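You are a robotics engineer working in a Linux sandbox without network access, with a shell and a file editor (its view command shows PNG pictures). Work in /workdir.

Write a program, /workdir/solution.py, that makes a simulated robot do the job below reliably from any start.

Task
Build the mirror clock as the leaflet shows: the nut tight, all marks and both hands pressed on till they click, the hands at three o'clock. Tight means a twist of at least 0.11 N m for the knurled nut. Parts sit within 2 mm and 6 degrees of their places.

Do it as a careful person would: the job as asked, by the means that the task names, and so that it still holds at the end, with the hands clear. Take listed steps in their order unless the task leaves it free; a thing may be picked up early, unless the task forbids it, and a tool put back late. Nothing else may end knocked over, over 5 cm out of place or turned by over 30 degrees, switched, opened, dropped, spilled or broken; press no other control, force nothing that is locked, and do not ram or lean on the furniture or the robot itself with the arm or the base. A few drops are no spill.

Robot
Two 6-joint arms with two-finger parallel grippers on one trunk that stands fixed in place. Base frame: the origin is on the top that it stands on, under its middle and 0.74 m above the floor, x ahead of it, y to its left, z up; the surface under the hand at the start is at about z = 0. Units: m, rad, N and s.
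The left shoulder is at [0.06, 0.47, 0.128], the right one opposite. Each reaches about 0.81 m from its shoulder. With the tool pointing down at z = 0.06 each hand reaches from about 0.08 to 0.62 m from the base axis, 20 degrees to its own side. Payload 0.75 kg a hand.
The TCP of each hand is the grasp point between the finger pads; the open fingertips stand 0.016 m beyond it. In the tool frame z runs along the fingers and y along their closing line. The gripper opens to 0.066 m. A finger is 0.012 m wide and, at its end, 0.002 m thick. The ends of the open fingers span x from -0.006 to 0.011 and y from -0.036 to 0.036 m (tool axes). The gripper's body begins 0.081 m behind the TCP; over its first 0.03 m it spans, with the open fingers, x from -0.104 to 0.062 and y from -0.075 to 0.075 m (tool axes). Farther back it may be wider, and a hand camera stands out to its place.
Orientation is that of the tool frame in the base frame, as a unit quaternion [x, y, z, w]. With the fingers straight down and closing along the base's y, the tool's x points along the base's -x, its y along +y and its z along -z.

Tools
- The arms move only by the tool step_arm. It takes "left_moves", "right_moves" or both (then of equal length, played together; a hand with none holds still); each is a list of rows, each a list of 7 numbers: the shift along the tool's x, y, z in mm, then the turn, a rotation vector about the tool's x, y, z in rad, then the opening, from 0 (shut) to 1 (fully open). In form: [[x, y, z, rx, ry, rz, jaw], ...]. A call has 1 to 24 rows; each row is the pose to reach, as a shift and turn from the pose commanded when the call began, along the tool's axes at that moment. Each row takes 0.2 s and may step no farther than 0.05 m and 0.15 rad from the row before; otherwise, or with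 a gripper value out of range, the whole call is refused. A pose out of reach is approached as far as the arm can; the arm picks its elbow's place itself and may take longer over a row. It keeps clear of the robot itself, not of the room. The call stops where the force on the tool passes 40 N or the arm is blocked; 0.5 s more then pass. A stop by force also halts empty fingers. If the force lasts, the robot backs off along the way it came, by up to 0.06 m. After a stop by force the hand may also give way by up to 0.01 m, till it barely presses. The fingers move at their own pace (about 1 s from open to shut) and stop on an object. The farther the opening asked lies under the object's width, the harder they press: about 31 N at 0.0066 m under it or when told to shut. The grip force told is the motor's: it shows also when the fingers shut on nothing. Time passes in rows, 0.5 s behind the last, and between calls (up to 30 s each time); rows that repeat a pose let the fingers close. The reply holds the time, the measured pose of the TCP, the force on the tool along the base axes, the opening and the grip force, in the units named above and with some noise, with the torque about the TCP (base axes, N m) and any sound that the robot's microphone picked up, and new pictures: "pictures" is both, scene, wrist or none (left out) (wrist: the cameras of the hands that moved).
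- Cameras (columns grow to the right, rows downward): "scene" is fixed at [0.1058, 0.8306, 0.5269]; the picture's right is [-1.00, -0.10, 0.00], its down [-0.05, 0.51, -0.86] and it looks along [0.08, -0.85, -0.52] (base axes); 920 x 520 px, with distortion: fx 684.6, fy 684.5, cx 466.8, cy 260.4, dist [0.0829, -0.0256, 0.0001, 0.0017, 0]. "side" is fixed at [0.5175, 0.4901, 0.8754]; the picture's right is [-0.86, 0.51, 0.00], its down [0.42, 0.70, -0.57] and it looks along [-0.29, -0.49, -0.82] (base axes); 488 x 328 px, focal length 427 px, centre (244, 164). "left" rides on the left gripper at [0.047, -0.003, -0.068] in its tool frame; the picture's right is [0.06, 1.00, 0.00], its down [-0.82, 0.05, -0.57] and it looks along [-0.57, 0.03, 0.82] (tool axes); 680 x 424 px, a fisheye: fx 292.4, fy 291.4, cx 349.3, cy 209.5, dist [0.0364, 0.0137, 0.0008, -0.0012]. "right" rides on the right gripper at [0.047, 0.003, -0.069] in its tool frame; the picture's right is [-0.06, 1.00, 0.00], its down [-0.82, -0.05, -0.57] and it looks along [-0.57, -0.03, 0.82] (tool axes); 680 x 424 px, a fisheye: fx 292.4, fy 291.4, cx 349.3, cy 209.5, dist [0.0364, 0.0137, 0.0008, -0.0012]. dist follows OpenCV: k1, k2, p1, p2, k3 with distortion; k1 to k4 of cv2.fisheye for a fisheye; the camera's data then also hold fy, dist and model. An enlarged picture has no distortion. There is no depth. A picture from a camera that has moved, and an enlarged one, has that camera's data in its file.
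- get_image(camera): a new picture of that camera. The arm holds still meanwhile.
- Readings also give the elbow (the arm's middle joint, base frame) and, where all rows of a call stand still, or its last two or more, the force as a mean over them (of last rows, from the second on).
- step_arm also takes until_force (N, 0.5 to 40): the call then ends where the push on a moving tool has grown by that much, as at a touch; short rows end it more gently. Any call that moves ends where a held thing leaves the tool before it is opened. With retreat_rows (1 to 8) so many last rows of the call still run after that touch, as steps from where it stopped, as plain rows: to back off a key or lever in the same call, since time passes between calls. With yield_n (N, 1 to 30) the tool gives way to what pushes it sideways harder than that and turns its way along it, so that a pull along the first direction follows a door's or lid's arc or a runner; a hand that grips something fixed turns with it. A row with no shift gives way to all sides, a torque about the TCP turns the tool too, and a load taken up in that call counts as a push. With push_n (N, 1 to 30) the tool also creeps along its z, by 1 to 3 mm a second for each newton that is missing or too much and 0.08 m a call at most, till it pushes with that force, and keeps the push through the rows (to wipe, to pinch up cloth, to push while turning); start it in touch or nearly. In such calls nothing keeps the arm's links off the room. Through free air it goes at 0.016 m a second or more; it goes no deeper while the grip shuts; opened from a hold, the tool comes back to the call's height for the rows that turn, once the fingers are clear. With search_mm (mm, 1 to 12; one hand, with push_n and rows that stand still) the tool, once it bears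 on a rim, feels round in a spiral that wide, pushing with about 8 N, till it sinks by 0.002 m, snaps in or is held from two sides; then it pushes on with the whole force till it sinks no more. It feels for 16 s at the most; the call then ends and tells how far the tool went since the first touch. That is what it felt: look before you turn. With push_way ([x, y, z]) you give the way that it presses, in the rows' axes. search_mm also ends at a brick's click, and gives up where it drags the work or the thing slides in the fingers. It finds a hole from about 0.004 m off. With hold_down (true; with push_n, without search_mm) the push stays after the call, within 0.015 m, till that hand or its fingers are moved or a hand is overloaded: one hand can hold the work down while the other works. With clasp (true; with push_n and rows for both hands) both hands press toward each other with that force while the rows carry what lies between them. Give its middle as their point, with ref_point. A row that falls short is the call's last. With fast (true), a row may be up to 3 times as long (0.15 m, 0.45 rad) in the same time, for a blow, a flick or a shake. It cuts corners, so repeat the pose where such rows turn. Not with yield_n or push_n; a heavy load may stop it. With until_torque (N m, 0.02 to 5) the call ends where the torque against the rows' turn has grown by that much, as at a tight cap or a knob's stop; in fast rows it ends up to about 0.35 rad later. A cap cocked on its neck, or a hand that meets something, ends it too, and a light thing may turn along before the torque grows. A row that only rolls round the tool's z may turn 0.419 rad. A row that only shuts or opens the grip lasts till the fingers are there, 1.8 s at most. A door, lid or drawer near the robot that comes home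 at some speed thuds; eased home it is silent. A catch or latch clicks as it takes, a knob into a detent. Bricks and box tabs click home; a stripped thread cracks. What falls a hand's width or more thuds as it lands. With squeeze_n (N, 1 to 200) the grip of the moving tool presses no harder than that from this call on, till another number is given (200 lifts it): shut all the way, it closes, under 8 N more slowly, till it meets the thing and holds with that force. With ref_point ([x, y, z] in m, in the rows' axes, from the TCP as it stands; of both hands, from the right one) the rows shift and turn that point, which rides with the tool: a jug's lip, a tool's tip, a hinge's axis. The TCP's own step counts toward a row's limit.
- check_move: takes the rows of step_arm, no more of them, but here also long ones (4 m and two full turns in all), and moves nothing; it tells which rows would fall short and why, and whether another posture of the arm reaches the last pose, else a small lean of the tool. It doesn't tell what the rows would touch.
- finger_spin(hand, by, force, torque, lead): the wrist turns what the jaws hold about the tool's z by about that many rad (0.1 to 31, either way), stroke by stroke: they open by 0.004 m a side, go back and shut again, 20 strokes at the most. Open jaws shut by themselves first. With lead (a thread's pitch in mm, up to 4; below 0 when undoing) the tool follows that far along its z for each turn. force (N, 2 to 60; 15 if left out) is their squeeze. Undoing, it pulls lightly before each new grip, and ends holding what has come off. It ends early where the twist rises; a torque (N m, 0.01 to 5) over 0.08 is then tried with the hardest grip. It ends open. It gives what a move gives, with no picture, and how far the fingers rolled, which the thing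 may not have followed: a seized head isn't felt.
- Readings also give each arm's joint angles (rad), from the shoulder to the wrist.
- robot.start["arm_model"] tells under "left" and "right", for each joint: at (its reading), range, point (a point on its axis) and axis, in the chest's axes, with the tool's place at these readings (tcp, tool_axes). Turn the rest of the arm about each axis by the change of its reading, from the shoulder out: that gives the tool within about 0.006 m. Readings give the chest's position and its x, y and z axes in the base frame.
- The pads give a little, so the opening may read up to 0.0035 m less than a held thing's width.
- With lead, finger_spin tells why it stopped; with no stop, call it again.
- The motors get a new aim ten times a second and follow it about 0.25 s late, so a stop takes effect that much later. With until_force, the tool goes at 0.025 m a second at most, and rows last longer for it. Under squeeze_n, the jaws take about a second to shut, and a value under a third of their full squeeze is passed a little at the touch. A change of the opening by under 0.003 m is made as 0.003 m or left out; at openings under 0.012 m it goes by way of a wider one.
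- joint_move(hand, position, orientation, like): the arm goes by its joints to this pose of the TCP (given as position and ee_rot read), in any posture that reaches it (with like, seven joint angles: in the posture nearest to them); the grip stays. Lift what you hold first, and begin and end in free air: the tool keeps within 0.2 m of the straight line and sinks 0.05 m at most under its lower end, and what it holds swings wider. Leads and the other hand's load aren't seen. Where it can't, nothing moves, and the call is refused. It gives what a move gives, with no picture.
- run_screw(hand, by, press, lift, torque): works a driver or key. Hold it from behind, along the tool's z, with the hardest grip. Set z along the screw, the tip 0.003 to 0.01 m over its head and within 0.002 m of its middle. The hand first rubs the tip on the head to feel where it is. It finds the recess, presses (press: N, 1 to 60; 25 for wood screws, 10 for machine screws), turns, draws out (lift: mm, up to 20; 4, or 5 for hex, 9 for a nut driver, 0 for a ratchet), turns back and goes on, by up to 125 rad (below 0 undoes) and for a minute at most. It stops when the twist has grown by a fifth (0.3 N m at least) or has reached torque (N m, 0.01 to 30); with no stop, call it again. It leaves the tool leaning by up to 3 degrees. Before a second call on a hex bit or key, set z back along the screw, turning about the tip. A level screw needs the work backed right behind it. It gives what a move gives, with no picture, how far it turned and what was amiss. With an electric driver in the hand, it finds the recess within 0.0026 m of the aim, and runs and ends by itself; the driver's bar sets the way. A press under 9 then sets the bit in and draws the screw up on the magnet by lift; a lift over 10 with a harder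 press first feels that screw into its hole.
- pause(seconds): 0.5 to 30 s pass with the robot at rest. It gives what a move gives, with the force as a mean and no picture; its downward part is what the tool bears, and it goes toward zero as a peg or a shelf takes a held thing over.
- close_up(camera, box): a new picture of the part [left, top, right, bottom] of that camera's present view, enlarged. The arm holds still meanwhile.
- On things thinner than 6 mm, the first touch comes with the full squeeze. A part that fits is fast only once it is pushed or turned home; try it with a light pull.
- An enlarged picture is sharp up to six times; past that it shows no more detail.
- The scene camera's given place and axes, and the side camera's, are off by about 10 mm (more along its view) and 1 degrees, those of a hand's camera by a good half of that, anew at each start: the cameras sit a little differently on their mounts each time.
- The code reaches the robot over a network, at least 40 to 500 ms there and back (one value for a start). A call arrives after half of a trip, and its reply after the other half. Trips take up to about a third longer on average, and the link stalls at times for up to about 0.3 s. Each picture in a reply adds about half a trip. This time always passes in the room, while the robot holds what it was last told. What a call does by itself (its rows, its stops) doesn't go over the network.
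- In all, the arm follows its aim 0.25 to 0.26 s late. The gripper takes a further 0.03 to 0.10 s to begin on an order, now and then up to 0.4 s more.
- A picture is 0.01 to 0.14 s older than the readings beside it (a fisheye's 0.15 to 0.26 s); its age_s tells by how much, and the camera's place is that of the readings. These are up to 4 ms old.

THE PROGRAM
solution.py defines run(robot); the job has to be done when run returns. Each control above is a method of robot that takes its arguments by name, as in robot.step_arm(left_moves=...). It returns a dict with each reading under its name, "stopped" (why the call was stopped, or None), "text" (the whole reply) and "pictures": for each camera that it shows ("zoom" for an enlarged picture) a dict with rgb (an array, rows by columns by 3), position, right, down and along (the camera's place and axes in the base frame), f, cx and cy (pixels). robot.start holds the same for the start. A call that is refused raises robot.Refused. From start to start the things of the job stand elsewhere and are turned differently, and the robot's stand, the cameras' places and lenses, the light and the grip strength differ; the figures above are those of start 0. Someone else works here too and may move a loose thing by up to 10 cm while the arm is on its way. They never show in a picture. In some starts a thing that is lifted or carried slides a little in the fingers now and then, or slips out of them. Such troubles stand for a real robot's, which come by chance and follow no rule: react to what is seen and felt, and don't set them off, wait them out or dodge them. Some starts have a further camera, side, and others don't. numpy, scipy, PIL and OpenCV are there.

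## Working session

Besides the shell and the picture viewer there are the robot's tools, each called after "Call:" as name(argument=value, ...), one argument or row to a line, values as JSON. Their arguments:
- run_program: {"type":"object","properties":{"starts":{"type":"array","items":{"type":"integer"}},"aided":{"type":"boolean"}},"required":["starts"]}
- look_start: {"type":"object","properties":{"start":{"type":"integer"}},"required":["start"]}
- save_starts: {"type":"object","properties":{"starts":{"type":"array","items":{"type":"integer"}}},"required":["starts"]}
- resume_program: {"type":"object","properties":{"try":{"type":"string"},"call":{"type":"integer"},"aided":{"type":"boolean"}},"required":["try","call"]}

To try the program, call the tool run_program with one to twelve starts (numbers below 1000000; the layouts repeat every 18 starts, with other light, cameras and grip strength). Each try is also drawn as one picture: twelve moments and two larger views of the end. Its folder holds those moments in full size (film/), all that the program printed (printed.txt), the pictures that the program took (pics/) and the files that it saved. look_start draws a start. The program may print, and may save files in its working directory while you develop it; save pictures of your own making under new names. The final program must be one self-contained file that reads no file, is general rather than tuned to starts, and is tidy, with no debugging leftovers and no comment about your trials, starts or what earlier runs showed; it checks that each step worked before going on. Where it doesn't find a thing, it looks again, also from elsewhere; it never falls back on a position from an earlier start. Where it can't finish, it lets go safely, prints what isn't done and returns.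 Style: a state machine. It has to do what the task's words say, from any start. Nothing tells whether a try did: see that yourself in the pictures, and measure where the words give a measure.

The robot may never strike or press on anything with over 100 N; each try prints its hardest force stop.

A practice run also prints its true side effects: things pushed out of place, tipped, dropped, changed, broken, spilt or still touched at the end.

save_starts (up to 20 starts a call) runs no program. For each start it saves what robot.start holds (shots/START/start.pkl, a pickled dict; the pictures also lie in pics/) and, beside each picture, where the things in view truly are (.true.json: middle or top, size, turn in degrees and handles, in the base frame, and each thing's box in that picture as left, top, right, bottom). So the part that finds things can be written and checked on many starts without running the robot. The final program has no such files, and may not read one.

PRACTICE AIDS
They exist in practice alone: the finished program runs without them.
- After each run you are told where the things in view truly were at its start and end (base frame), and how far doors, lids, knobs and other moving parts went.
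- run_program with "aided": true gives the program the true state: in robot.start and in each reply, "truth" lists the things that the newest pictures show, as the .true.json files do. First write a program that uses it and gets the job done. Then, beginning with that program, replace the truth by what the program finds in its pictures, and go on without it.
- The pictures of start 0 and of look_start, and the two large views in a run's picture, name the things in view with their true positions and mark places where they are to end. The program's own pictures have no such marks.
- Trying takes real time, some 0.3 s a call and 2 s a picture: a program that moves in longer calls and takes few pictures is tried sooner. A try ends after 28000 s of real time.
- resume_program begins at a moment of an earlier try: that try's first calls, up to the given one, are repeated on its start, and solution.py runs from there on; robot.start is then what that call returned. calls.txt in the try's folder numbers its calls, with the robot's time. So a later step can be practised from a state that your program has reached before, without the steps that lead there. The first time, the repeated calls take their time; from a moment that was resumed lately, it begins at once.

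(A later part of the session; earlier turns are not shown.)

```bash
cd /workdir && wc -l src/*.py && cat src/h_job.py
```

```text
  201 src/a_geometry.py
  182 src/b_dial.py
   82 src/c_chain.py
  101 src/d_calibration.py
  235 src/e_arm.py
  321 src/f_parts.py
  207 src/g_plan.py
  607 src/h_job.py
 1936 total


# ---------------------------------------------------------------- the job

SPINDLE_TOP = 0.038
TIGHT = 0.14  # N m, with a margin over the 0.11 asked
ASKEW = np.radians(4)  # likewise, under the 6 degrees allowed
PATIENCE = {'choose': 60, 'look': 40, 'survey': 5, 'screw': 5}  # tries of a state for one part; 12 for the others


class Seat:
    """Where a part belongs, in the dial frame. It comes free `entry` above that, and is let go within `engaged` of it."""

    def __init__(self, kind, place, entry, engaged, hour=None):
        self.kind, self.place, self.entry, self.engaged = kind, place, entry, engaged
        self.name = kind.name + (f' at {hour}' if hour else '')
        self.clicks = kind.is_mark or kind.is_hand


def leaflet():
    """The seats in the leaflet's order."""
    seats = [Seat(kind, socket_pose(hour) @ pose(rot_z(np.pi / 4), -0.005 * UP), 0.005, 0.0025, hour)
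             for kind, hours in ((RED, (12, 3, 6, 9)), (YELLOW, (1, 5, 7, 11)), (GREEN, (2, 4, 8, 10))) for hour in hours]
    return seats + [Seat(kind, pose(rot_z(yaw), z * UP), SPINDLE_TOP - z, engaged) for kind, yaw, z, engaged in (
        (ROSETTE, 0, 0, 0.002), (NUT, 0, 0.010, 0.006), (HOUR_HAND, -np.pi / 2, 0.021, 0.003), (MINUTE_HAND, 0, 0.0315, 0.003))]


def solids(kind, T):
    return [(points, points[:, 2].max()) for points in (apply(T, solid) for solid in kind.solids)]


class Thing:
    """A loose part: at first only a blob that may be of several kinds, and with a pose once it is recognised."""

    def __init__(self, blob):
        self.colour, self.shunned, self.doubts, self.sightings = blob.colour, [], 0, 1
        self.glimpse(blob)

    def glimpse(self, blob):
        self.kinds, self.place, self.outline, self.distance = blob.kinds(), blob.place, blob.outline, blob.distance
        self.pose = None

    def know(self, kind, T):
        self.kinds, self.place, self.pose = [kind], apply(T, kind.centre), T

    def shapes(self):
        return [(self.outline, self.place[2] + 0.01)] if self.pose is None else solids(self.kinds[0], self.pose)


class Job:
    """The state machine. Each state is a method that does one step and returns the next state."""

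    def __init__(self, robot):
        self.robot = robot
        self.arms = [Arm(robot, side) for side in ('left', 'right')]
        self.todo, self.done, self.things = leaflet(), [], []
        self.dial = self.leaflet_at = None
        self.seat = self.thing = self.held = self.grip_width = self.goal = None
        self.calibrated = self.dial_seen = self.tightened = False
        self.tries = Counter()  # of each state, since the last part was seated

    def run(self):
        state = self.calibrate
        while state:
            self.tries[state.__name__] += 1
            try:
                state = state()
            except (Trouble, self.robot.Refused) as trouble:
                print(f'{self.seat.name if self.seat else "start"}, {state.__name__}: {trouble}')
                state = None if state == self.give_up else self.recover
            if state not in (None, self.give_up) and self.tries[state.__name__] >= PATIENCE.get(state.__name__, 12):
                state = self.give_up
        print('Not done: ' + ', '.join(seat.name for seat in self.todo) if self.todo else 'The clock is built.')

    # ------------------------------------------------------------ getting about

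    def relief(self, without=None):
        shapes = [(ring(0.055, 0, 16), 0.09), (np.r_[ring(0.025, 0, 12), ring(0.025, 0, 12) - [0.1, 0, 0]], TALL)]
        for arm in self.arms:
            shapes += [(ring(radius, 0, 24) + arm.chain.shoulder, top) for radius, top in ((0.1, 0.01), (0.072, 0.07), (0.055, TALL))]
        if self.dial is not None:
            shapes += [(lattice([0.2 + 0.44 * z, 0.5], [-0.23, 0.23], [0]) + self.leaflet_at, z + 0.04) for z in np.arange(0, 0.3, 0.04)]
            shapes += [(ring(radius, 0, 48) + self.dial[:3, 3], self.dial[2, 3] + top)
                       for radius, top in ((DIAL_RADIUS, 0), (0.004, SPINDLE_TOP))]
        for seat in self.done:
            shapes += solids(seat.kind, self.dial @ seat.place)
        for thing in self.things:
            shapes += thing.shapes() if thing is not without else []
        return Relief(shapes)

    def points(self, opening):
        """Points on the gripper and on what it holds, in the hand frame."""
        if self.held is None:
            return hand_points(max(opening, self.arm.width))
        return np.r_[hand_points(self.arm.width), apply(self.held, self.seat.kind.cloud)]

    def travel(self, goal, opening=None):
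        arm = self.arm
        arm.sync()
        arm.go(goal, opening, via=plan_path(arm, self.relief(), goal, self.points(opening or 0)))
        if not near(arm.hand, goal, 0.015, 0.12):
            arm.command, arm.synced = arm.read, False
            raise Trouble(f'the {arm.side} arm did not get there')

    def post(self, bearing, span, z, heading=0.0, lean=0.0):
        """A hand pose given from the working arm's shoulder."""
        turn = pose(rot_z(bearing), self.arm.chain.shoulder * [1, 1, 0])
        return turn @ pose(rot_z(heading) @ rot_y(lean), [span, 0, z])

    def over_dial(self, back, aside, z, heading=0.0, lean=0.0):
        """A hand pose given from the dial's middle, as seen from the working arm's shoulder."""
        chain, middle = self.arm.chain, self.dial[:3, 3]
        span = min(chain.span(middle) - back, 0.51)
        return self.post(chain.bearing(middle) + aside / span, span, z, heading, lean)

    def on_dial(self, place):
        return norm((place - self.dial[:3, 3])[:2]) < DIAL_RADIUS and place[2] > 0.025

    def park(self):
        place = self.post(0.0, 0.25, 0.17)
        if not near(self.arm.hand, place, 0.03, 0.3):
            self.travel(place)

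    def use(self, arm):
        if arm is not self.arm:
            self.park()
            self.arm = arm

    def nearest_arm(self, point):
        return min(self.arms, key=lambda arm: arm.chain.span(point))

    def lift_clear(self):
        """Lifts the hand straight up till it, and what it holds, is clear of all below."""
        arm = self.arm
        rise = self.relief().rise(apply(arm.hand, self.points(0)), Relief.TIGHT)[0]
        arm.rise(float(np.clip(rise + 0.012, 0.02, 0.07)), 0.012)

    def holding(self):
        return self.held is not None and abs(self.arm.width - self.grip_width + 0.0012) < 0.003

    def let_go(self):
        arm = self.arm
        if arm.synced or self.holding():
            arm.bear(arm.hand, 0)
        self.held = None
        arm.grip(arm.width + SPARE)

    # ------------------------------------------------------------ seeing

    def dial_in(self, picture):
        """The dial's pose in the camera's frame and its covariance, or None."""
        to_camera = inv(self.arm.camera(picture))
        seen = None if self.dial is None else fit_dial(picture, to_camera @ self.dial)
        if seen is None:
            rough = spot_dial(picture, inv(to_camera))
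            seen = None if rough is None else fit_dial(picture, to_camera @ rough)
        return seen

    def see_dial(self):
        picture = self.arm.photo()
        seen = self.dial_in(picture)
        self.dial_seen = seen is not None
        if not self.dial_seen:
            raise Trouble('the dial is not in sight')
        self.dial = self.arm.camera(picture) @ seen[0]

    def blobs(self, picture):
        """The blobs in a picture that may be loose parts."""
        camera = self.arm.camera(picture)
        taken = [(seat.kind.colour, apply(self.dial @ seat.place, seat.kind.centre)) for seat in self.done]
        taken += [('yellow', apply(self.dial, z * UP)) for z in (0.01, 0.025)]

        def loose(blob):
            ray = unit(blob.place - camera[:3, 3])
            off_trunk = norm(blob.place[:2]) > (0.12 if blob.colour == 'white' else 0.055)
            return (blob.whole and blob.distance < 0.48 and off_trunk and -0.1 < blob.place[0] < self.leaflet_at[0] + 0.23
                    and all(colour != blob.colour or norm(np.cross(point - blob.place, ray)) > 0.014 for colour, point in taken))
        return [blob for blob in find_blobs(picture, camera, self.dial) if loose(blob)]

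    def glance(self):
        """Takes a picture and notes the parts in it."""
        blobs = self.blobs(self.arm.photo())
        for blob in blobs:
            known = [thing for thing in self.things if thing.colour == blob.colour and norm(thing.place - blob.place) < 0.022]
            if not known:
                self.things.append(Thing(blob))
                continue
            thing = min(known, key=lambda thing: norm(thing.place - blob.place))
            thing.sightings += 1
            if thing.pose is None and thing.kinds and blob.distance < thing.distance:
                thing.glimpse(blob)
        return blobs

    def measure(self, kind, guesses, leash):
        """The part's pose near one of the guesses, from an enlarged picture, and how well the picture bears it out."""
        arm = self.arm
        middle, half = (kind.middle + [0.012, 0, 0], 0.032) if kind.is_hand else (kind.middle, kind.radius + 0.011)
        picture = arm.zoom(apply(guesses[0], middle), half)
        camera, fitter = arm.camera(picture), Fitter(picture, arm.mount, arm.width)
        best = guesses[0], 0.0
        for guess in guesses:
            def held_by(T):
                T = camera @ T
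                return leash(apply(T, kind.middle) - apply(guess, kind.middle), rotvec(T[:3, :3] @ guess[:3, :3].T))
            T, score = fitter.refine(kind, inv(camera) @ guess, held_by, (0.004, 0.002, 0.0012, 0.0007, 0.0004))
            if score > best[1]:
                best = camera @ T, score
            if score > 0.75:
                break
        return best

    def inspect(self):
        """Measures where the dial is and how the part sits in the fingers."""
        arm, kind = self.arm, self.seat.kind
        if not self.holding():
            raise Trouble('the part is no longer in the hand')
        self.see_dial()
        hand = arm.camera(arm.picture) @ inv(arm.mount)
        give = np.array([0.01, 0.0005, 0.003, 0.02, 0.05, 0.3 if kind.is_hand else 0.05])
        slips = [pose(rot_y(turn), [aside, 0, -drop]) for aside, drop, turn in (
            (0, 0, 0), (0, 0.004, 0), (0, 0, 0.3), (0, 0, -0.3), (0.004, 0, 0), (-0.004, 0, 0))]
        guesses = [hand @ slip @ self.held @ turn for turn in kind.skews for slip in slips]
        part, score = self.measure(kind, guesses, lambda shift, turn: np.r_[shift @ hand[:3, :3], turn @ hand[:3, :3]] / give)
        if score < 0.45:
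            raise Trouble('the part is not seen well in the hand')
        self.held = inv(hand) @ part

    def measure_seated(self, heights):
        """The part's pose relative to its seat, where it sits about one of these heights above that; or None."""
        self.see_dial()
        kind, seat = self.seat.kind, self.dial @ self.seat.place
        give = np.array([0.0001, 0.0001, 0.01, 0.01, 0.01, 1])
        guesses = [lifted(seat, height) @ turn for turn in kind.skews for height in heights]
        part, score = self.measure(kind, guesses, lambda shift, turn: np.r_[shift, turn] / give)
        return inv(seat) @ part if score > 0.5 else None

    def views(self, point, wish=lambda rays: 0):
        """Takes the hand to one view of the point after another, and yields the direction toward the camera in each."""
        arm, used = self.arm, []
        for _ in range(4):
            self.travel(plan_view(arm, self.relief(), point,
                                  lambda rays: wish(rays) + sum(12 * np.exp((rays @ ray - 1) / 0.08) for ray in used)), FULL_OPENING)
            used.append(unit((arm.hand @ arm.mount)[:3, 3] - point))
            yield used[-1]

    # ------------------------------------------------------------ states: finding things

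    def calibrate(self):
        """Finds the dial, and from several views of it the true shape of each arm."""
        calibration = Calibration(self.arms)

        def take_in(picture):
            seen = self.dial_in(picture)
            if seen is not None:
                if calibration.dial is None:
                    rough = self.arm.camera(picture) @ seen[0]
                    calibration.begin(pose(rot_z(yaw_of(rough)), [*rough[:2, 3], DIAL_Z]))
                calibration.add(self.arm, picture, *seen)
                self.dial = calibration.dial
                self.leaflet_at = self.dial[:3, 3] * [1, 1, 0]
        for self.arm in self.arms:
            self.arm.find_mount()
            take_in(self.arm.picture)
        for arm in self.arms[::-1]:
            self.use(arm)
            for bearing in (-1.1, -0.8, -1.4):
                if self.dial is None:
                    self.travel(self.post(bearing * arm.sign, 0.42, 0.22, lean=0.2))
                    take_in(arm.photo())
            if self.dial is None:
                continue
            for view in ((0.06, 0, 0.14), (0.05, 0.04, 0.12, -1.1), (0.14, 0, 0.12, 0, -0.35), (0.05, -0.04, 0.12, 1.1)):
                self.travel(self.over_dial(*view))
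                take_in(arm.photo())
        if min(len(views) for views in calibration.views.values()) < 3 or not calibration.agrees():
            raise Trouble('the views of the dial are too few or do not agree')
        self.calibrated = self.dial_seen = True
        return self.survey

    def survey(self):
        """Both arms look over their sides of the table, each time from other places."""
        turn = (0, 0.3, -0.3)[(self.tries['survey'] - 1) % 3]
        self.things = []
        for arm in sorted(self.arms, key=lambda arm: arm is not self.arm):
            self.use(arm)
            for bearing, span, lean in ((-0.85, 0.40, 0.3), (-1.25, 0.25, 0.45), (-0.3, 0.23, 0.45)):
                self.travel(self.post((bearing + turn) * arm.sign, span, 0.2, 2 * turn, lean), 0.004)
                self.glance()
        return self.choose

    def choose(self):
        """Takes up the leaflet's next step: a part for it, a seat and an arm."""
        if not self.todo:
            return self.finish
        kind = self.todo[0].kind
        things = [thing for thing in self.things if kind in thing.kinds]
        if not things:
            return self.survey
        self.thing = thing = min(things, key=lambda thing: thing.doubts + 2 * (thing.sightings < 2) - self.on_dial(thing.place)
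                                 + self.arm.chain.span(thing.place))
        owner = self.nearest_arm(thing.place)
        self.seat = min((seat for seat in self.todo if seat.kind is kind), key=lambda seat: sum(
            arm.chain.span((self.dial @ seat.place)[:3, 3]) ** 8 * (1 if arm is owner else -1) for arm in self.arms))
        part, relief = pose(p=thing.place - kind.centre) if thing.pose is None else thing.pose, self.relief(thing)
        costs = {arm: plan_grasp(arm, relief, kind, part, self.dial @ self.seat.place, thing.shunned)[2] for arm in self.arms}
        self.use(min(self.arms, key=lambda arm: min(costs[arm], 500) + (arm is not owner) * (3 if thing.pose is None else 0.5)))
        return self.look

    def look(self):
        """Looks closely at the chosen thing, from further sides while it is unclear what it is or which end is up."""
        arm, thing = self.arm, self.thing
        thing.doubts += 1
        best, missed = (None, None, 0.0), 0

        def end_on(rays):
            return 30 * (np.abs(rays @ best[1][:3, 2]) < 0.45) if best[2] > 0.6 and best[0].is_mark else 0

        def at_thing(blobs):
            return sorted((blob for blob in blobs if blob.colour == thing.colour and norm(blob.place - thing.place) < 0.03),
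                          key=lambda blob: norm(blob.place - thing.place))
        for ray in self.views(thing.place, end_on):
            size = max([0.02, *(blob.length for blob in at_thing(self.glance())), *(2 * kind.radius for kind in thing.kinds)])
            picture = arm.zoom(thing.place, size / 2 + 0.012 + 0.015 * missed)
            blobs = at_thing(self.blobs(picture))
            missed += not blobs
            if blobs:
                levels = self.dial[2, 3] - np.array([0, 0.005]) if self.on_dial(blobs[0].place) else np.array([0, MAT_Z])
                kind, part, score = recognise(Fitter(picture, arm.mount, arm.width), arm.camera(picture), blobs[0], levels)
                if kind and kind.is_mark and abs(ray @ part[:3, 2]) < 0.3:
                    score = min(score, 0.61)
                if score > best[2]:
                    best = kind, part, score
            if best[2] > 0.75 or missed >= min(thing.sightings, 2):
                break
        if best[2] > 0.6:
            thing.know(*best[:2])
            return self.pick if best[0] is self.seat.kind else self.choose
        if best[0] is None:
            self.things.remove(thing)
            if thing.sightings > 1:
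                self.look_round(thing.place)
        elif thing.doubts >= 2:
            thing.kinds = []
        return self.choose

    def look_round(self, point):
        """Looks for parts near a point from above, from two sides."""
        for side in (1, -1):
            wish = unit(rot_z(self.arm.chain.bearing(point)) @ [-0.3, 0.3 * side, 1])
            self.travel(plan_view(self.arm, self.relief(), point + 0.06 * UP, lambda rays: 40 * (1 - rays @ wish)), 0.004)
            self.glance()

    # ------------------------------------------------------------ states: moving a part

    def pick(self):
        arm, thing, kind = self.arm, self.thing, self.seat.kind
        for again in (True, False):
            grasp, self.grip_width, _ = plan_grasp(arm, self.relief(thing), kind, thing.pose, self.dial @ self.seat.place,
                                                   thing.shunned)
            if grasp is None:
                raise Trouble('the part is out of reach')
            if not again or near(arm.hand, grasp @ VIEW, 0.02, 0.35):
                break
            self.travel(grasp @ VIEW, FULL_OPENING)
            part, score = self.measure(kind, [thing.pose], lambda shift, turn: np.r_[shift / 0.003, turn / [0.01, 0.01, 0.05]])
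            if score < 0.5:
                return self.look
            thing.know(kind, part)
        thing.shunned.append(grasp)
        held = inv(grasp) @ thing.pose
        above = grasp @ pose(p=[0, 0, 0.016])
        arm.go(above, self.grip_width + SPARE, via=[grasp @ pose(p=[0, 0, 0.035])], shift=0.015)
        arm.settle(grasp @ pose(p=[0, 0, 0.011]), 0.0015, 0.002)
        arm.correct(arm.miss(grasp), True)
        if arm.miss(grasp)[2] < -0.0055:
            raise Trouble('the fingers do not get down round the part')
        arm.settle(grasp, 0.002, 0.0012, 2)
        if arm.miss(grasp)[2] < -0.002:
            arm.bear(arm.hand, 0)
        arm.grip(0)
        held[[0, 2], 3] += (apply(inv(arm.hand), apply(thing.pose, kind.middle)) - apply(held, kind.middle))[[0, 2]]
        self.held = held
        if not self.holding():
            raise Trouble('the fingers did not close on the part')
        self.things = [other for other in self.things if norm(other.place - thing.place) > 0.012]
        self.lift_clear()
        return self.carry

    def carry(self):
        """Brings the part over its seat and measures both there, till the plan no longer changes."""
        arm = self.arm
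        for rounds in range(4):
            self.goal = plan_seating(arm, self.relief(), self.seat.kind, self.dial @ self.seat.place, self.held)
            if self.goal is None or self.held[2, 2] < 0.9:
                return self.set_down
            hover = lifted(self.goal, self.seat.entry + 0.011 * (1 + self.tries['find_dial'] % 3))
            if rounds and near(arm.hand, hover, 0.007, 0.1):
                return self.insert
            self.travel(hover)
            self.inspect()
        raise Trouble('the part does not come to rest over its seat')

    def set_down(self):
        """Sets the part on the dial's face, to take it anew in a better way or with the other arm."""
        arm, kind = self.arm, self.seat.kind
        next_arm = self.nearest_arm((self.dial @ self.seat.place)[:3, 3])
        for rounds in range(2):
            spot = plan_spot(arm, self.relief(), kind, self.held, self.dial, next_arm)
            if rounds == 0 or not near(arm.hand, lifted(spot, 0.012), 0.007, 0.1):
                self.travel(lifted(spot, 0.012))
            if rounds == 0:
                with suppress(Trouble):
                    self.inspect()
            if not self.holding():
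                raise Trouble('the part is no longer in the hand')
        arm.settle(lifted(spot, 0.004), 0.003, 0.0015, 2)
        for _ in range(5):
            height = arm.hand[2, 3]
            arm.bear(spot, 2.5)
            if arm.hand[2, 3] > height - 0.0005 and arm.miss(spot)[2] > -0.002:
                break
        self.thing.know(kind, arm.hand @ self.held)
        self.thing.shunned, self.thing.doubts = [], -1
        self.let_go()
        arm.go(arm.hand @ pose(p=[0, 0, 0.03]), shift=0.012)
        self.things.append(self.thing)
        return self.choose

    def height(self):
        return self.arm.hand[2, 3] - self.goal[2, 3]

    def work_down(self):
        """Lowers the held part to where it is engaged, and wiggles it where it catches. Tells whether it got there."""
        arm, catches, caught = self.arm, 0, False
        while self.height() > self.seat.engaged and not arm.clicked:
            before = self.height()
            if caught or before < self.seat.engaged + 0.005 or before > self.seat.entry - 0.001:
                arm.bear(self.goal, 3)
            else:
                arm.correct(arm.miss(lifted(self.goal, before - 0.005)), True)
            caught = self.height() > max(before - 0.0008, self.seat.engaged) and not arm.clicked
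            if caught:
                catches += 1
                if catches > 5:
                    return False
                arm.bear(self.goal, 1)
                if not arm.clicked:
                    arm.wiggle(0.0006 + 0.0003 * catches)
        return True

    def push(self, forces):
        """Bears down harder and harder till it clicks."""
        for force in forces:
            if not self.arm.clicked:
                self.arm.bear(self.goal, force)

    def insert(self):
        """Puts the held part into its socket or onto the spindle, and pushes it home as far as the grip allows."""
        arm, seat = self.arm, self.seat
        arm.clicked = False
        arm.settle(lifted(self.goal, seat.entry + 0.004), 0.001, 0.0015)
        arm.correct(arm.miss(lifted(self.goal, seat.entry - 0.001)), False)
        if not self.work_down() and self.tries['insert'] % 3:
            raise Trouble('the part does not go in')
        if seat.kind.is_hand and not arm.clicked:
            with suppress(Trouble):
                self.inspect()
                self.goal = self.dial @ seat.place @ inv(self.held)
                arm.bear(self.goal, 2, rows=5)
        self.push((6, 9, 12) if seat.clicks else (3,))
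        if not self.holding():
            raise Trouble('the part is no longer in the hand')
        self.let_go()
        arm.go(lifted(self.goal, self.height() + seat.kind.height + 0.002), shift=0.008)
        return self.screw if seat.kind is NUT else self.press if seat.kind.is_mark and not arm.clicked else self.check

    def press(self):
        """Presses on the part's top with the fingertips."""
        arm, kind = self.arm, self.seat.kind
        turn = self.goal[:3, :3]
        corner = turn @ [-0.005 * np.clip(turn[2, 0] / 0.05, -1, 1), 0, 0]
        top = apply(self.dial @ self.seat.place, (kind.height - 0.001 * (kind is MINUTE_HAND)) * UP)
        self.goal = pose(turn, top - corner)
        self.travel(lifted(self.goal, 0.012))
        arm.grip(0.011 if kind.is_mark else 0.007)
        arm.settle(lifted(self.goal, 0.006), 0.0012, 0.002)
        arm.correct(arm.miss(lifted(self.goal, 0.001)), False)
        self.push((4, 9, 14, 18, 22, 25, 28))
        arm.bear(self.goal, 0)
        arm.go(lifted(self.goal, 0.012), shift=0.008)
        return self.check

    def screw(self):
        """Runs the nut down stroke by stroke, and tightens it with a last slow one."""
        self.use(self.nearest_arm(self.dial[:3, 3]))
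        arm, height, snug = self.arm, self.seat.engaged, False

        def grasp(offset):
            place = apply(self.dial @ self.seat.place, (NUT.tips + 0.0005) * UP)
            return pose(rot_z(arm.chain.bearing(place) + 2.6), place) @ pose(p=[-offset, 0, 0])
        for _ in range(18):
            hover = lifted(grasp(0.002), height + 0.013)
            if norm(arm.miss(hover)[:3]) < 0.015:
                arm.roll(2.6 - arm.chain.heading(arm.hand), 0.4)
            self.travel(hover, NUT.width + SPARE)
            nut = self.measure_seated([height, 0.009, 0.001])
            if nut is None:
                return self.check
            snug = nut[2, 3] < 0.0012 and (snug or height - nut[2, 3] < 0.0001)
            height = nut[2, 3]
            self.goal = grasp(0.0005 if snug else 0.002)
            arm.settle(lifted(self.goal, height + 0.005), 0.0015, 0.002)
            arm.settle(lifted(self.goal, height), 0.0012, 0.001)
            arm.grip(0)
            self.held, self.grip_width = inv(self.goal) @ self.dial @ self.seat.place, NUT.width
            self.work_down()
            arm.bear(self.goal, 4)
            if snug:
                arm.roll(-0.6, 0.027, until_torque=TIGHT)
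            else:
                arm.roll(-5.2, 0.22, until_torque=0.07)
            resisted = bool(arm.stopped) and self.holding()
            self.let_go()
            arm.rise(0.012, 0.008)
            arm.sync()
            if snug and resisted:
                self.tightened = True
                return self.check
            snug = resisted
        raise Trouble('the nut does not get tight')

    def check(self):
        """Makes sure that the part is seated: by its click or its tightness, and by sight where that is not enough."""
        arm, seat, kind = self.arm, self.seat, self.seat.kind
        if self.tightened if kind is NUT else kind.is_mark and arm.clicked:
            return self.tick_off
        for _ in self.views(apply(self.dial @ seat.place, 0.008 * UP)):
            part = self.measure_seated(np.linspace(0, seat.entry, 4))
            if part is not None:
                break
        else:
            raise Trouble('the part is not seen on its seat')
        skew = min(abs(wrap(yaw_of(part @ turn))) for turn in kind.turns)
        if kind is NUT:
            return self.screw
        if seat.clicks and arm.clicked:
            if skew > ASKEW:
                print(f'The {kind.name} stands {np.degrees(skew):.1f} degrees off.')
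            return self.tick_off
        if part[2, 3] < seat.engaged + 0.001 and (skew < ASKEW or kind.is_mark):
            if not seat.clicks:
                return self.tick_off
            if self.tries['press'] < 2 * self.tries['insert']:
                return self.press
        self.thing.know(kind, self.dial @ seat.place @ part)
        self.thing.shunned = []
        self.things.append(self.thing)
        return self.pick

    def tick_off(self):
        self.todo.remove(self.seat)
        self.done.append(self.seat)
        self.tries.clear()
        return self.choose

    # ------------------------------------------------------------ states: trouble and the end

    def recover(self):
        """Gets the hand clear, and finds out how things stand."""
        arm = self.arm
        if not self.holding():
            self.held = None
            arm.grip(arm.width + SPARE)
        place = arm.hand[:3, 3].copy()
        self.lift_clear()
        arm.sync()
        if not self.calibrated:
            return self.calibrate
        if not self.dial_seen:
            return self.find_dial
        if self.holding():
            return self.set_down if self.tries['carry'] % 3 == 0 else self.carry
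        place[2] = 0.014
        self.look_round(place)
        return self.choose

    def find_dial(self):
        """Looks for the dial from higher up, each time from another side."""
        back, aside = ((0.05, 0), (0.05, 0.09), (0.05, -0.09), (0.14, 0))[(self.tries['find_dial'] - 1) % 4]
        self.travel(self.over_dial(back, aside, 0.19))
        self.see_dial()
        return self.recover

    def give_up(self):
        if self.holding():
            self.set_down()
        self.lift_clear()
        self.finish()

    def finish(self):
        self.park()


def run(robot):
    Job(robot).run()
```

```bash
cd /workdir && cat src/e_arm.py
```

```text
# ---------------------------------------------------------------- moving an arm

FULL_OPENING = 0.066
ROW_SHIFT, ROW_TURN = 0.045, 0.14
NEAR_FOOT, NEAR_TRUNK = 0.245, 0.15  # within these, the robot may hold the hand off the arm's foot or the trunk
STIFFNESS = np.array([100, 265, 227, 20, 37, 20])  # of the joints, N m per rad


class Trouble(Exception):
    """A step did not work."""


class Arm:
    """One arm. Poses are true poses of the hand frame, except `read` and `command`, which are in the robot's terms."""

    def __init__(self, robot, side):
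        self.robot, self.side = robot, side
        self.sign = 1 if side == 'left' else -1
        self.chain = Chain(robot.start, side)
        self.errors = np.zeros(7)
        self.clicked = self.synced = False
        self.take(robot.start)
        self.command, self.opening = self.read, self.width
        self.mounts_read = []
        self.mount = self.seen_mount = self.nominal_mount = inv(self.read) @ Picture(robot.start['pictures'][side]).read
        self.mount_spread = np.diag(np.repeat([0.006, 0.007], 3) ** 2)
        self.learnt = np.zeros((3, 6))

    def take(self, reply):
        def value(name):
            return np.array(reply[f'{self.side}_{name}'], float)
        self.read = pose(Rotation.from_quat(value('ee_rot')).as_matrix(), value('position')) @ HAND
        self.q = value('joint angles')[JOINTS]
        self.width, self.stopped = float(value('width')), reply.get('stopped')
        self.clicked |= 'snap' in str(reply.get('heard'))
        self.fell_short = 'out of reach' in reply.get('text', '')
        self.picture = None

    def find_mount(self):
        """Finds how the camera truly sits on the hand, where the open fingers show well enough."""
        self.sync()
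        if self.width < FULL_OPENING - 0.002:
            self.grip(FULL_OPENING)
        picture = self.photo()
        found = fit_mount(picture, self.nominal_mount, self.width)
        if found is not None:
            self.seen_mount, self.mount_spread = found
            self.mount = self.seen_mount

    def joint_errors(self, q, errors):
        span = np.linalg.norm(self.chain.forward(q)[..., :2, 3] - self.chain.shoulder[:2], axis=-1)
        return errors[:6] + errors[6] * (span - 0.4)[..., None] * np.eye(6)[1]

    def correction(self, q, errors):
        """The move that takes a pose as read, in posture q, to the true pose."""
        return self.chain.forward(q + self.joint_errors(q, errors)) @ np.linalg.inv(self.chain.forward(q))

    @property
    def hand(self):
        return self.correction(self.q, self.errors) @ self.read

    def camera(self, picture):
        """The true pose of the camera for a picture just taken."""
        return self.correction(self.q, self.errors) @ picture.read @ inv(self.nominal_mount) @ self.mount

    def posture(self, goal):
        """The joint readings at which the hand truly is at the goal, or None where it cannot be."""
        q = self.chain.solve(goal)
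        if q is None:
            return None
        q = q - self.joint_errors(q, self.errors)
        return q if (q > self.chain.range[:, 0] + 0.05).all() and (q < self.chain.range[:, 1] - 0.05).all() else None

    def can_take(self, goals, opening):
        """Whether the hand can come down from above through these poses. Near its own body, the robot is asked."""
        postures = [self.posture(T) for T in (lifted(goals[0], 0.03), *goals)]
        if any(q is None for q in postures):
            return False
        if self.chain.span(goals[-1][:3, 3]) > NEAR_FOOT and norm(goals[-1][:2, 3]) > NEAR_TRUNK:
            return True
        last = [self.chain.forward(q - self.lag(q, np.zeros(6))) for q in postures]
        first = [self.chain.between(self.command, lifted(last[0], 0.1), share) for share in np.linspace(0.2, 1, 5)]
        short = self.robot.check_move(**self.moves(first + last, opening)).get(f'{self.side} hand would fall short', '')
        return all(int(row) <= len(first) for row in re.findall(r'\d+', str(short).split('(')[0]))

    def moves(self, commands, opening):
        before = inv(self.command @ inv(HAND))
        return {self.side + '_moves': [[*map(float, untwist(before @ T @ inv(HAND)) * [1000, 1000, 1000, 1, 1, 1]),
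                                        float(min(opening / FULL_OPENING, 1))] for T in commands]}

    def play(self, commands, opening=None, **options):
        """Sends poses, given in the robot's terms, as rows."""
        self.opening = self.opening if opening is None else opening
        for first in range(0, len(commands), 24):
            part = commands[first:first + 24]
            self.take(self.robot.step_arm(**self.moves(part, self.opening), **options))
            self.command = part[-1]
            self.synced &= not (self.stopped or self.fell_short)
            if self.stopped or (self.fell_short and not near(self.read, self.command, 0.015, 0.06)):
                self.command = self.read
                if self.stopped and 'until_torque' in options:
                    return
                raise Trouble(f'the {self.side} arm was stopped ({self.stopped or "out of reach"})')

    def sync(self):
        """Makes the command known again, as it is not at the start or after a stop."""
        if not self.synced:
            command = self.chain.forward(self.q - self.lag(self.q, np.zeros(6)))
            tool = command @ inv(HAND)
            self.take(self.robot.joint_move(hand=self.side, position=tool[:3, 3].tolist(),
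                                            orientation=Rotation.from_matrix(tool[:3, :3]).as_quat().tolist(),
                                            like=np.insert(self.q, 2, 0.0).tolist()))
            self.command, self.synced = command, True

    def grip(self, opening):
        self.play([self.command], opening)

    def photo(self):
        """A picture from the hand's camera. As that lags, the arm rests first. Its place is the hand's finest reading."""
        if self.picture is None:
            self.take(self.robot.pause(seconds=0.5))
            self.picture = Picture(self.robot.get_image(camera=self.side)['pictures'][self.side])
            self.mounts_read.append(untwist(inv(self.read) @ self.picture.read))
            self.nominal_mount = twist(np.mean(self.mounts_read, 0))
            self.read = self.picture.read @ inv(self.nominal_mount)
        return self.picture

    def zoom(self, point, half):
        """An enlarged picture of what lies within `half` of the point."""
        whole = self.photo()
        point = apply(inv(self.camera(whole)), point)
        reach = min(half * whole.f[0] / norm(point), whole.height / 2 - 2)
        middle = np.clip(whole.project(point), reach + 1, [whole.width - 1 - reach, whole.height - 1 - reach])
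        box = [int(x) for x in (*(middle - reach), *(middle + reach))]
        return Picture(self.robot.close_up(camera=self.side, box=box)['pictures']['zoom'])

    def way(self, first, last, shift=ROW_SHIFT):
        """Poses one row apart that lead from one command to another."""
        count = 1
        while True:
            poses = [first] + [self.chain.between(first, last, (k + 1) / count) for k in range(count)]
            steps = np.array([untwist(HAND @ inv(a) @ b @ inv(HAND)) for a, b in zip(poses, poses[1:])])
            need = max(np.linalg.norm(steps[:, :3], axis=1).max() / shift, np.linalg.norm(steps[:, 3:], axis=1).max() / ROW_TURN)
            if need <= 1:
                return poses[1:]
            count = max(count + 1, int(count * need))

    def lag(self, q, way):
        """How far the joints end from their command in posture q, after a slow move in the given directions."""
        span = self.chain.span(self.chain.forward(q)[:3, 3])
        sag = np.array([0, 0.040 * span, 0.008, 0, 0.001, 0])
        friction = np.array([0.0042, 0.025 * span, 0.008, 0.002, 0.003, 0.0055])
        learnt = np.where(way > 0, self.learnt[0], np.where(way < 0, self.learnt[1], self.learnt[:2].mean(0)))
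        return sag - way * friction + learnt

    def go(self, goal, opening=None, via=(), shift=ROW_SHIFT, **options):
        """Moves by way of the given poses to the goal, to within a few millimetres."""
        commands, before = [self.command], self.q
        for T in [*via, goal]:
            q = self.posture(T)
            if q is None:
                raise Trouble('a pose is out of reach')
            way = np.clip((q - before) / 0.03, -1, 1)
            commands += self.way(commands[-1], self.chain.forward(q - self.lag(q, 0.7 * way)), shift)
            before = q
        self.play(commands[1:], opening, **options)

    def rise(self, height, shift):
        goal = lifted(self.hand, height)
        if self.posture(goal) is None:
            self.play(self.way(self.command, lifted(self.command, height), shift))
        else:
            self.go(goal, shift=shift)

    def step_joints(self, change, rows=2, **options):
        """A small move of the joints, with their friction allowed for."""
        way = np.sign(change) * (np.abs(change) > 0.0004)
        before, now = self.q, self.chain.solve(self.command, self.q)
        expected = self.lag(before + change, way)
        aim = before + change - expected
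        aim = np.where(way * (aim - now) < np.abs(change) * np.abs(way), now + change, aim)
        aim = np.where((way == 0) & (np.arange(6) > 2), now, aim)
        poses = list(self.chain.forward(np.linspace(now, aim, rows + 1)[1:]))
        self.play(poses, **options)
        moved = way * (self.q - before) > 0.002
        for k, direction in enumerate((1, -1)):
            self.learnt[k] += 0.4 * (moved & (way == direction)) * np.clip(self.q - aim - expected, -0.006, 0.006)

    def miss(self, goal, hand=None):
        hand = self.hand if hand is None else hand
        return np.r_[goal[:3, 3] - hand[:3, 3], rotvec(goal[:3, :3] @ hand[:3, :3].T)]

    def correct(self, miss, coarse, **options):
        """One correction. Unless it is coarse, the shoulder and waist stand still and the wrist leans a little."""
        J = self.chain.jacobian(self.q)[1]
        change = np.zeros(6)
        if coarse:
            change = np.linalg.solve(J, miss)
        else:
            free = [2, 3, 4, 5] if abs(miss[2]) > 0.001 else [3, 4, 5]
            weights = np.array([1, 1, 1, 0.003, 0.003, 0.1])
            change[free] = np.linalg.lstsq(weights[:, None] * J[:, free], weights * miss, rcond=None)[0]
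        self.step_joints(change, rows=max(2, int(norm(miss[:3]) / 0.008) + 1), **options)

    def settle(self, goal, across, up, attempts=5):
        """Corrects till the hand is that near to the goal, across and in height."""
        for _ in range(attempts):
            miss = self.miss(goal)
            if norm(miss[:2]) < across and abs(miss[2]) < up and norm(miss[3:]) < 0.03:
                return
            self.correct(miss, norm(miss[:2]) > 0.004 or norm(miss[3:5]) > 0.025)

    def bear(self, goal, force, rows=3, **options):
        """Keeps the hand over the goal, at the height it has, and bears down with about that force."""
        q = self.posture(pose(goal[:3, :3], [*goal[:2, 3], self.hand[2, 3]]))
        give = -force * self.chain.jacobian(q)[1][2] / STIFFNESS
        aim = q + give - self.lag(q, np.sign(give) * (np.abs(give) > 0.001))
        now = self.chain.solve(self.command, self.q)
        self.play(list(self.chain.forward(np.linspace(now, aim, rows + 1)[1:])), **options)

    def wiggle(self, radius):
        """Circles the fingertips and rocks them about their axis, by the wrist alone."""
        q = self.chain.solve(self.command, self.q)
        turns = 0.9 * np.arange(10)
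        sizes = (radius / 0.2 + 0.003) * np.array([0.5, *[1] * 8, 0])
        changes = sizes[:, None] * np.c_[np.zeros((10, 3)), np.cos(turns), np.sin(turns), 3 * np.sin(1.7 * turns)]
        self.play(list(self.chain.forward(q + changes)))

    def roll(self, angle, step, **options):
        """Turns the hand about its axis by the last joint alone; counterclockwise is above 0."""
        q = self.chain.solve(self.command, self.q)
        angles = np.linspace(0, angle, int(abs(angle) / step) + 2)[1:] * np.sign(self.chain.axes[5, 2])
        self.play(list(self.chain.forward(q + angles[:, None] * np.eye(6)[5])), **options)
```

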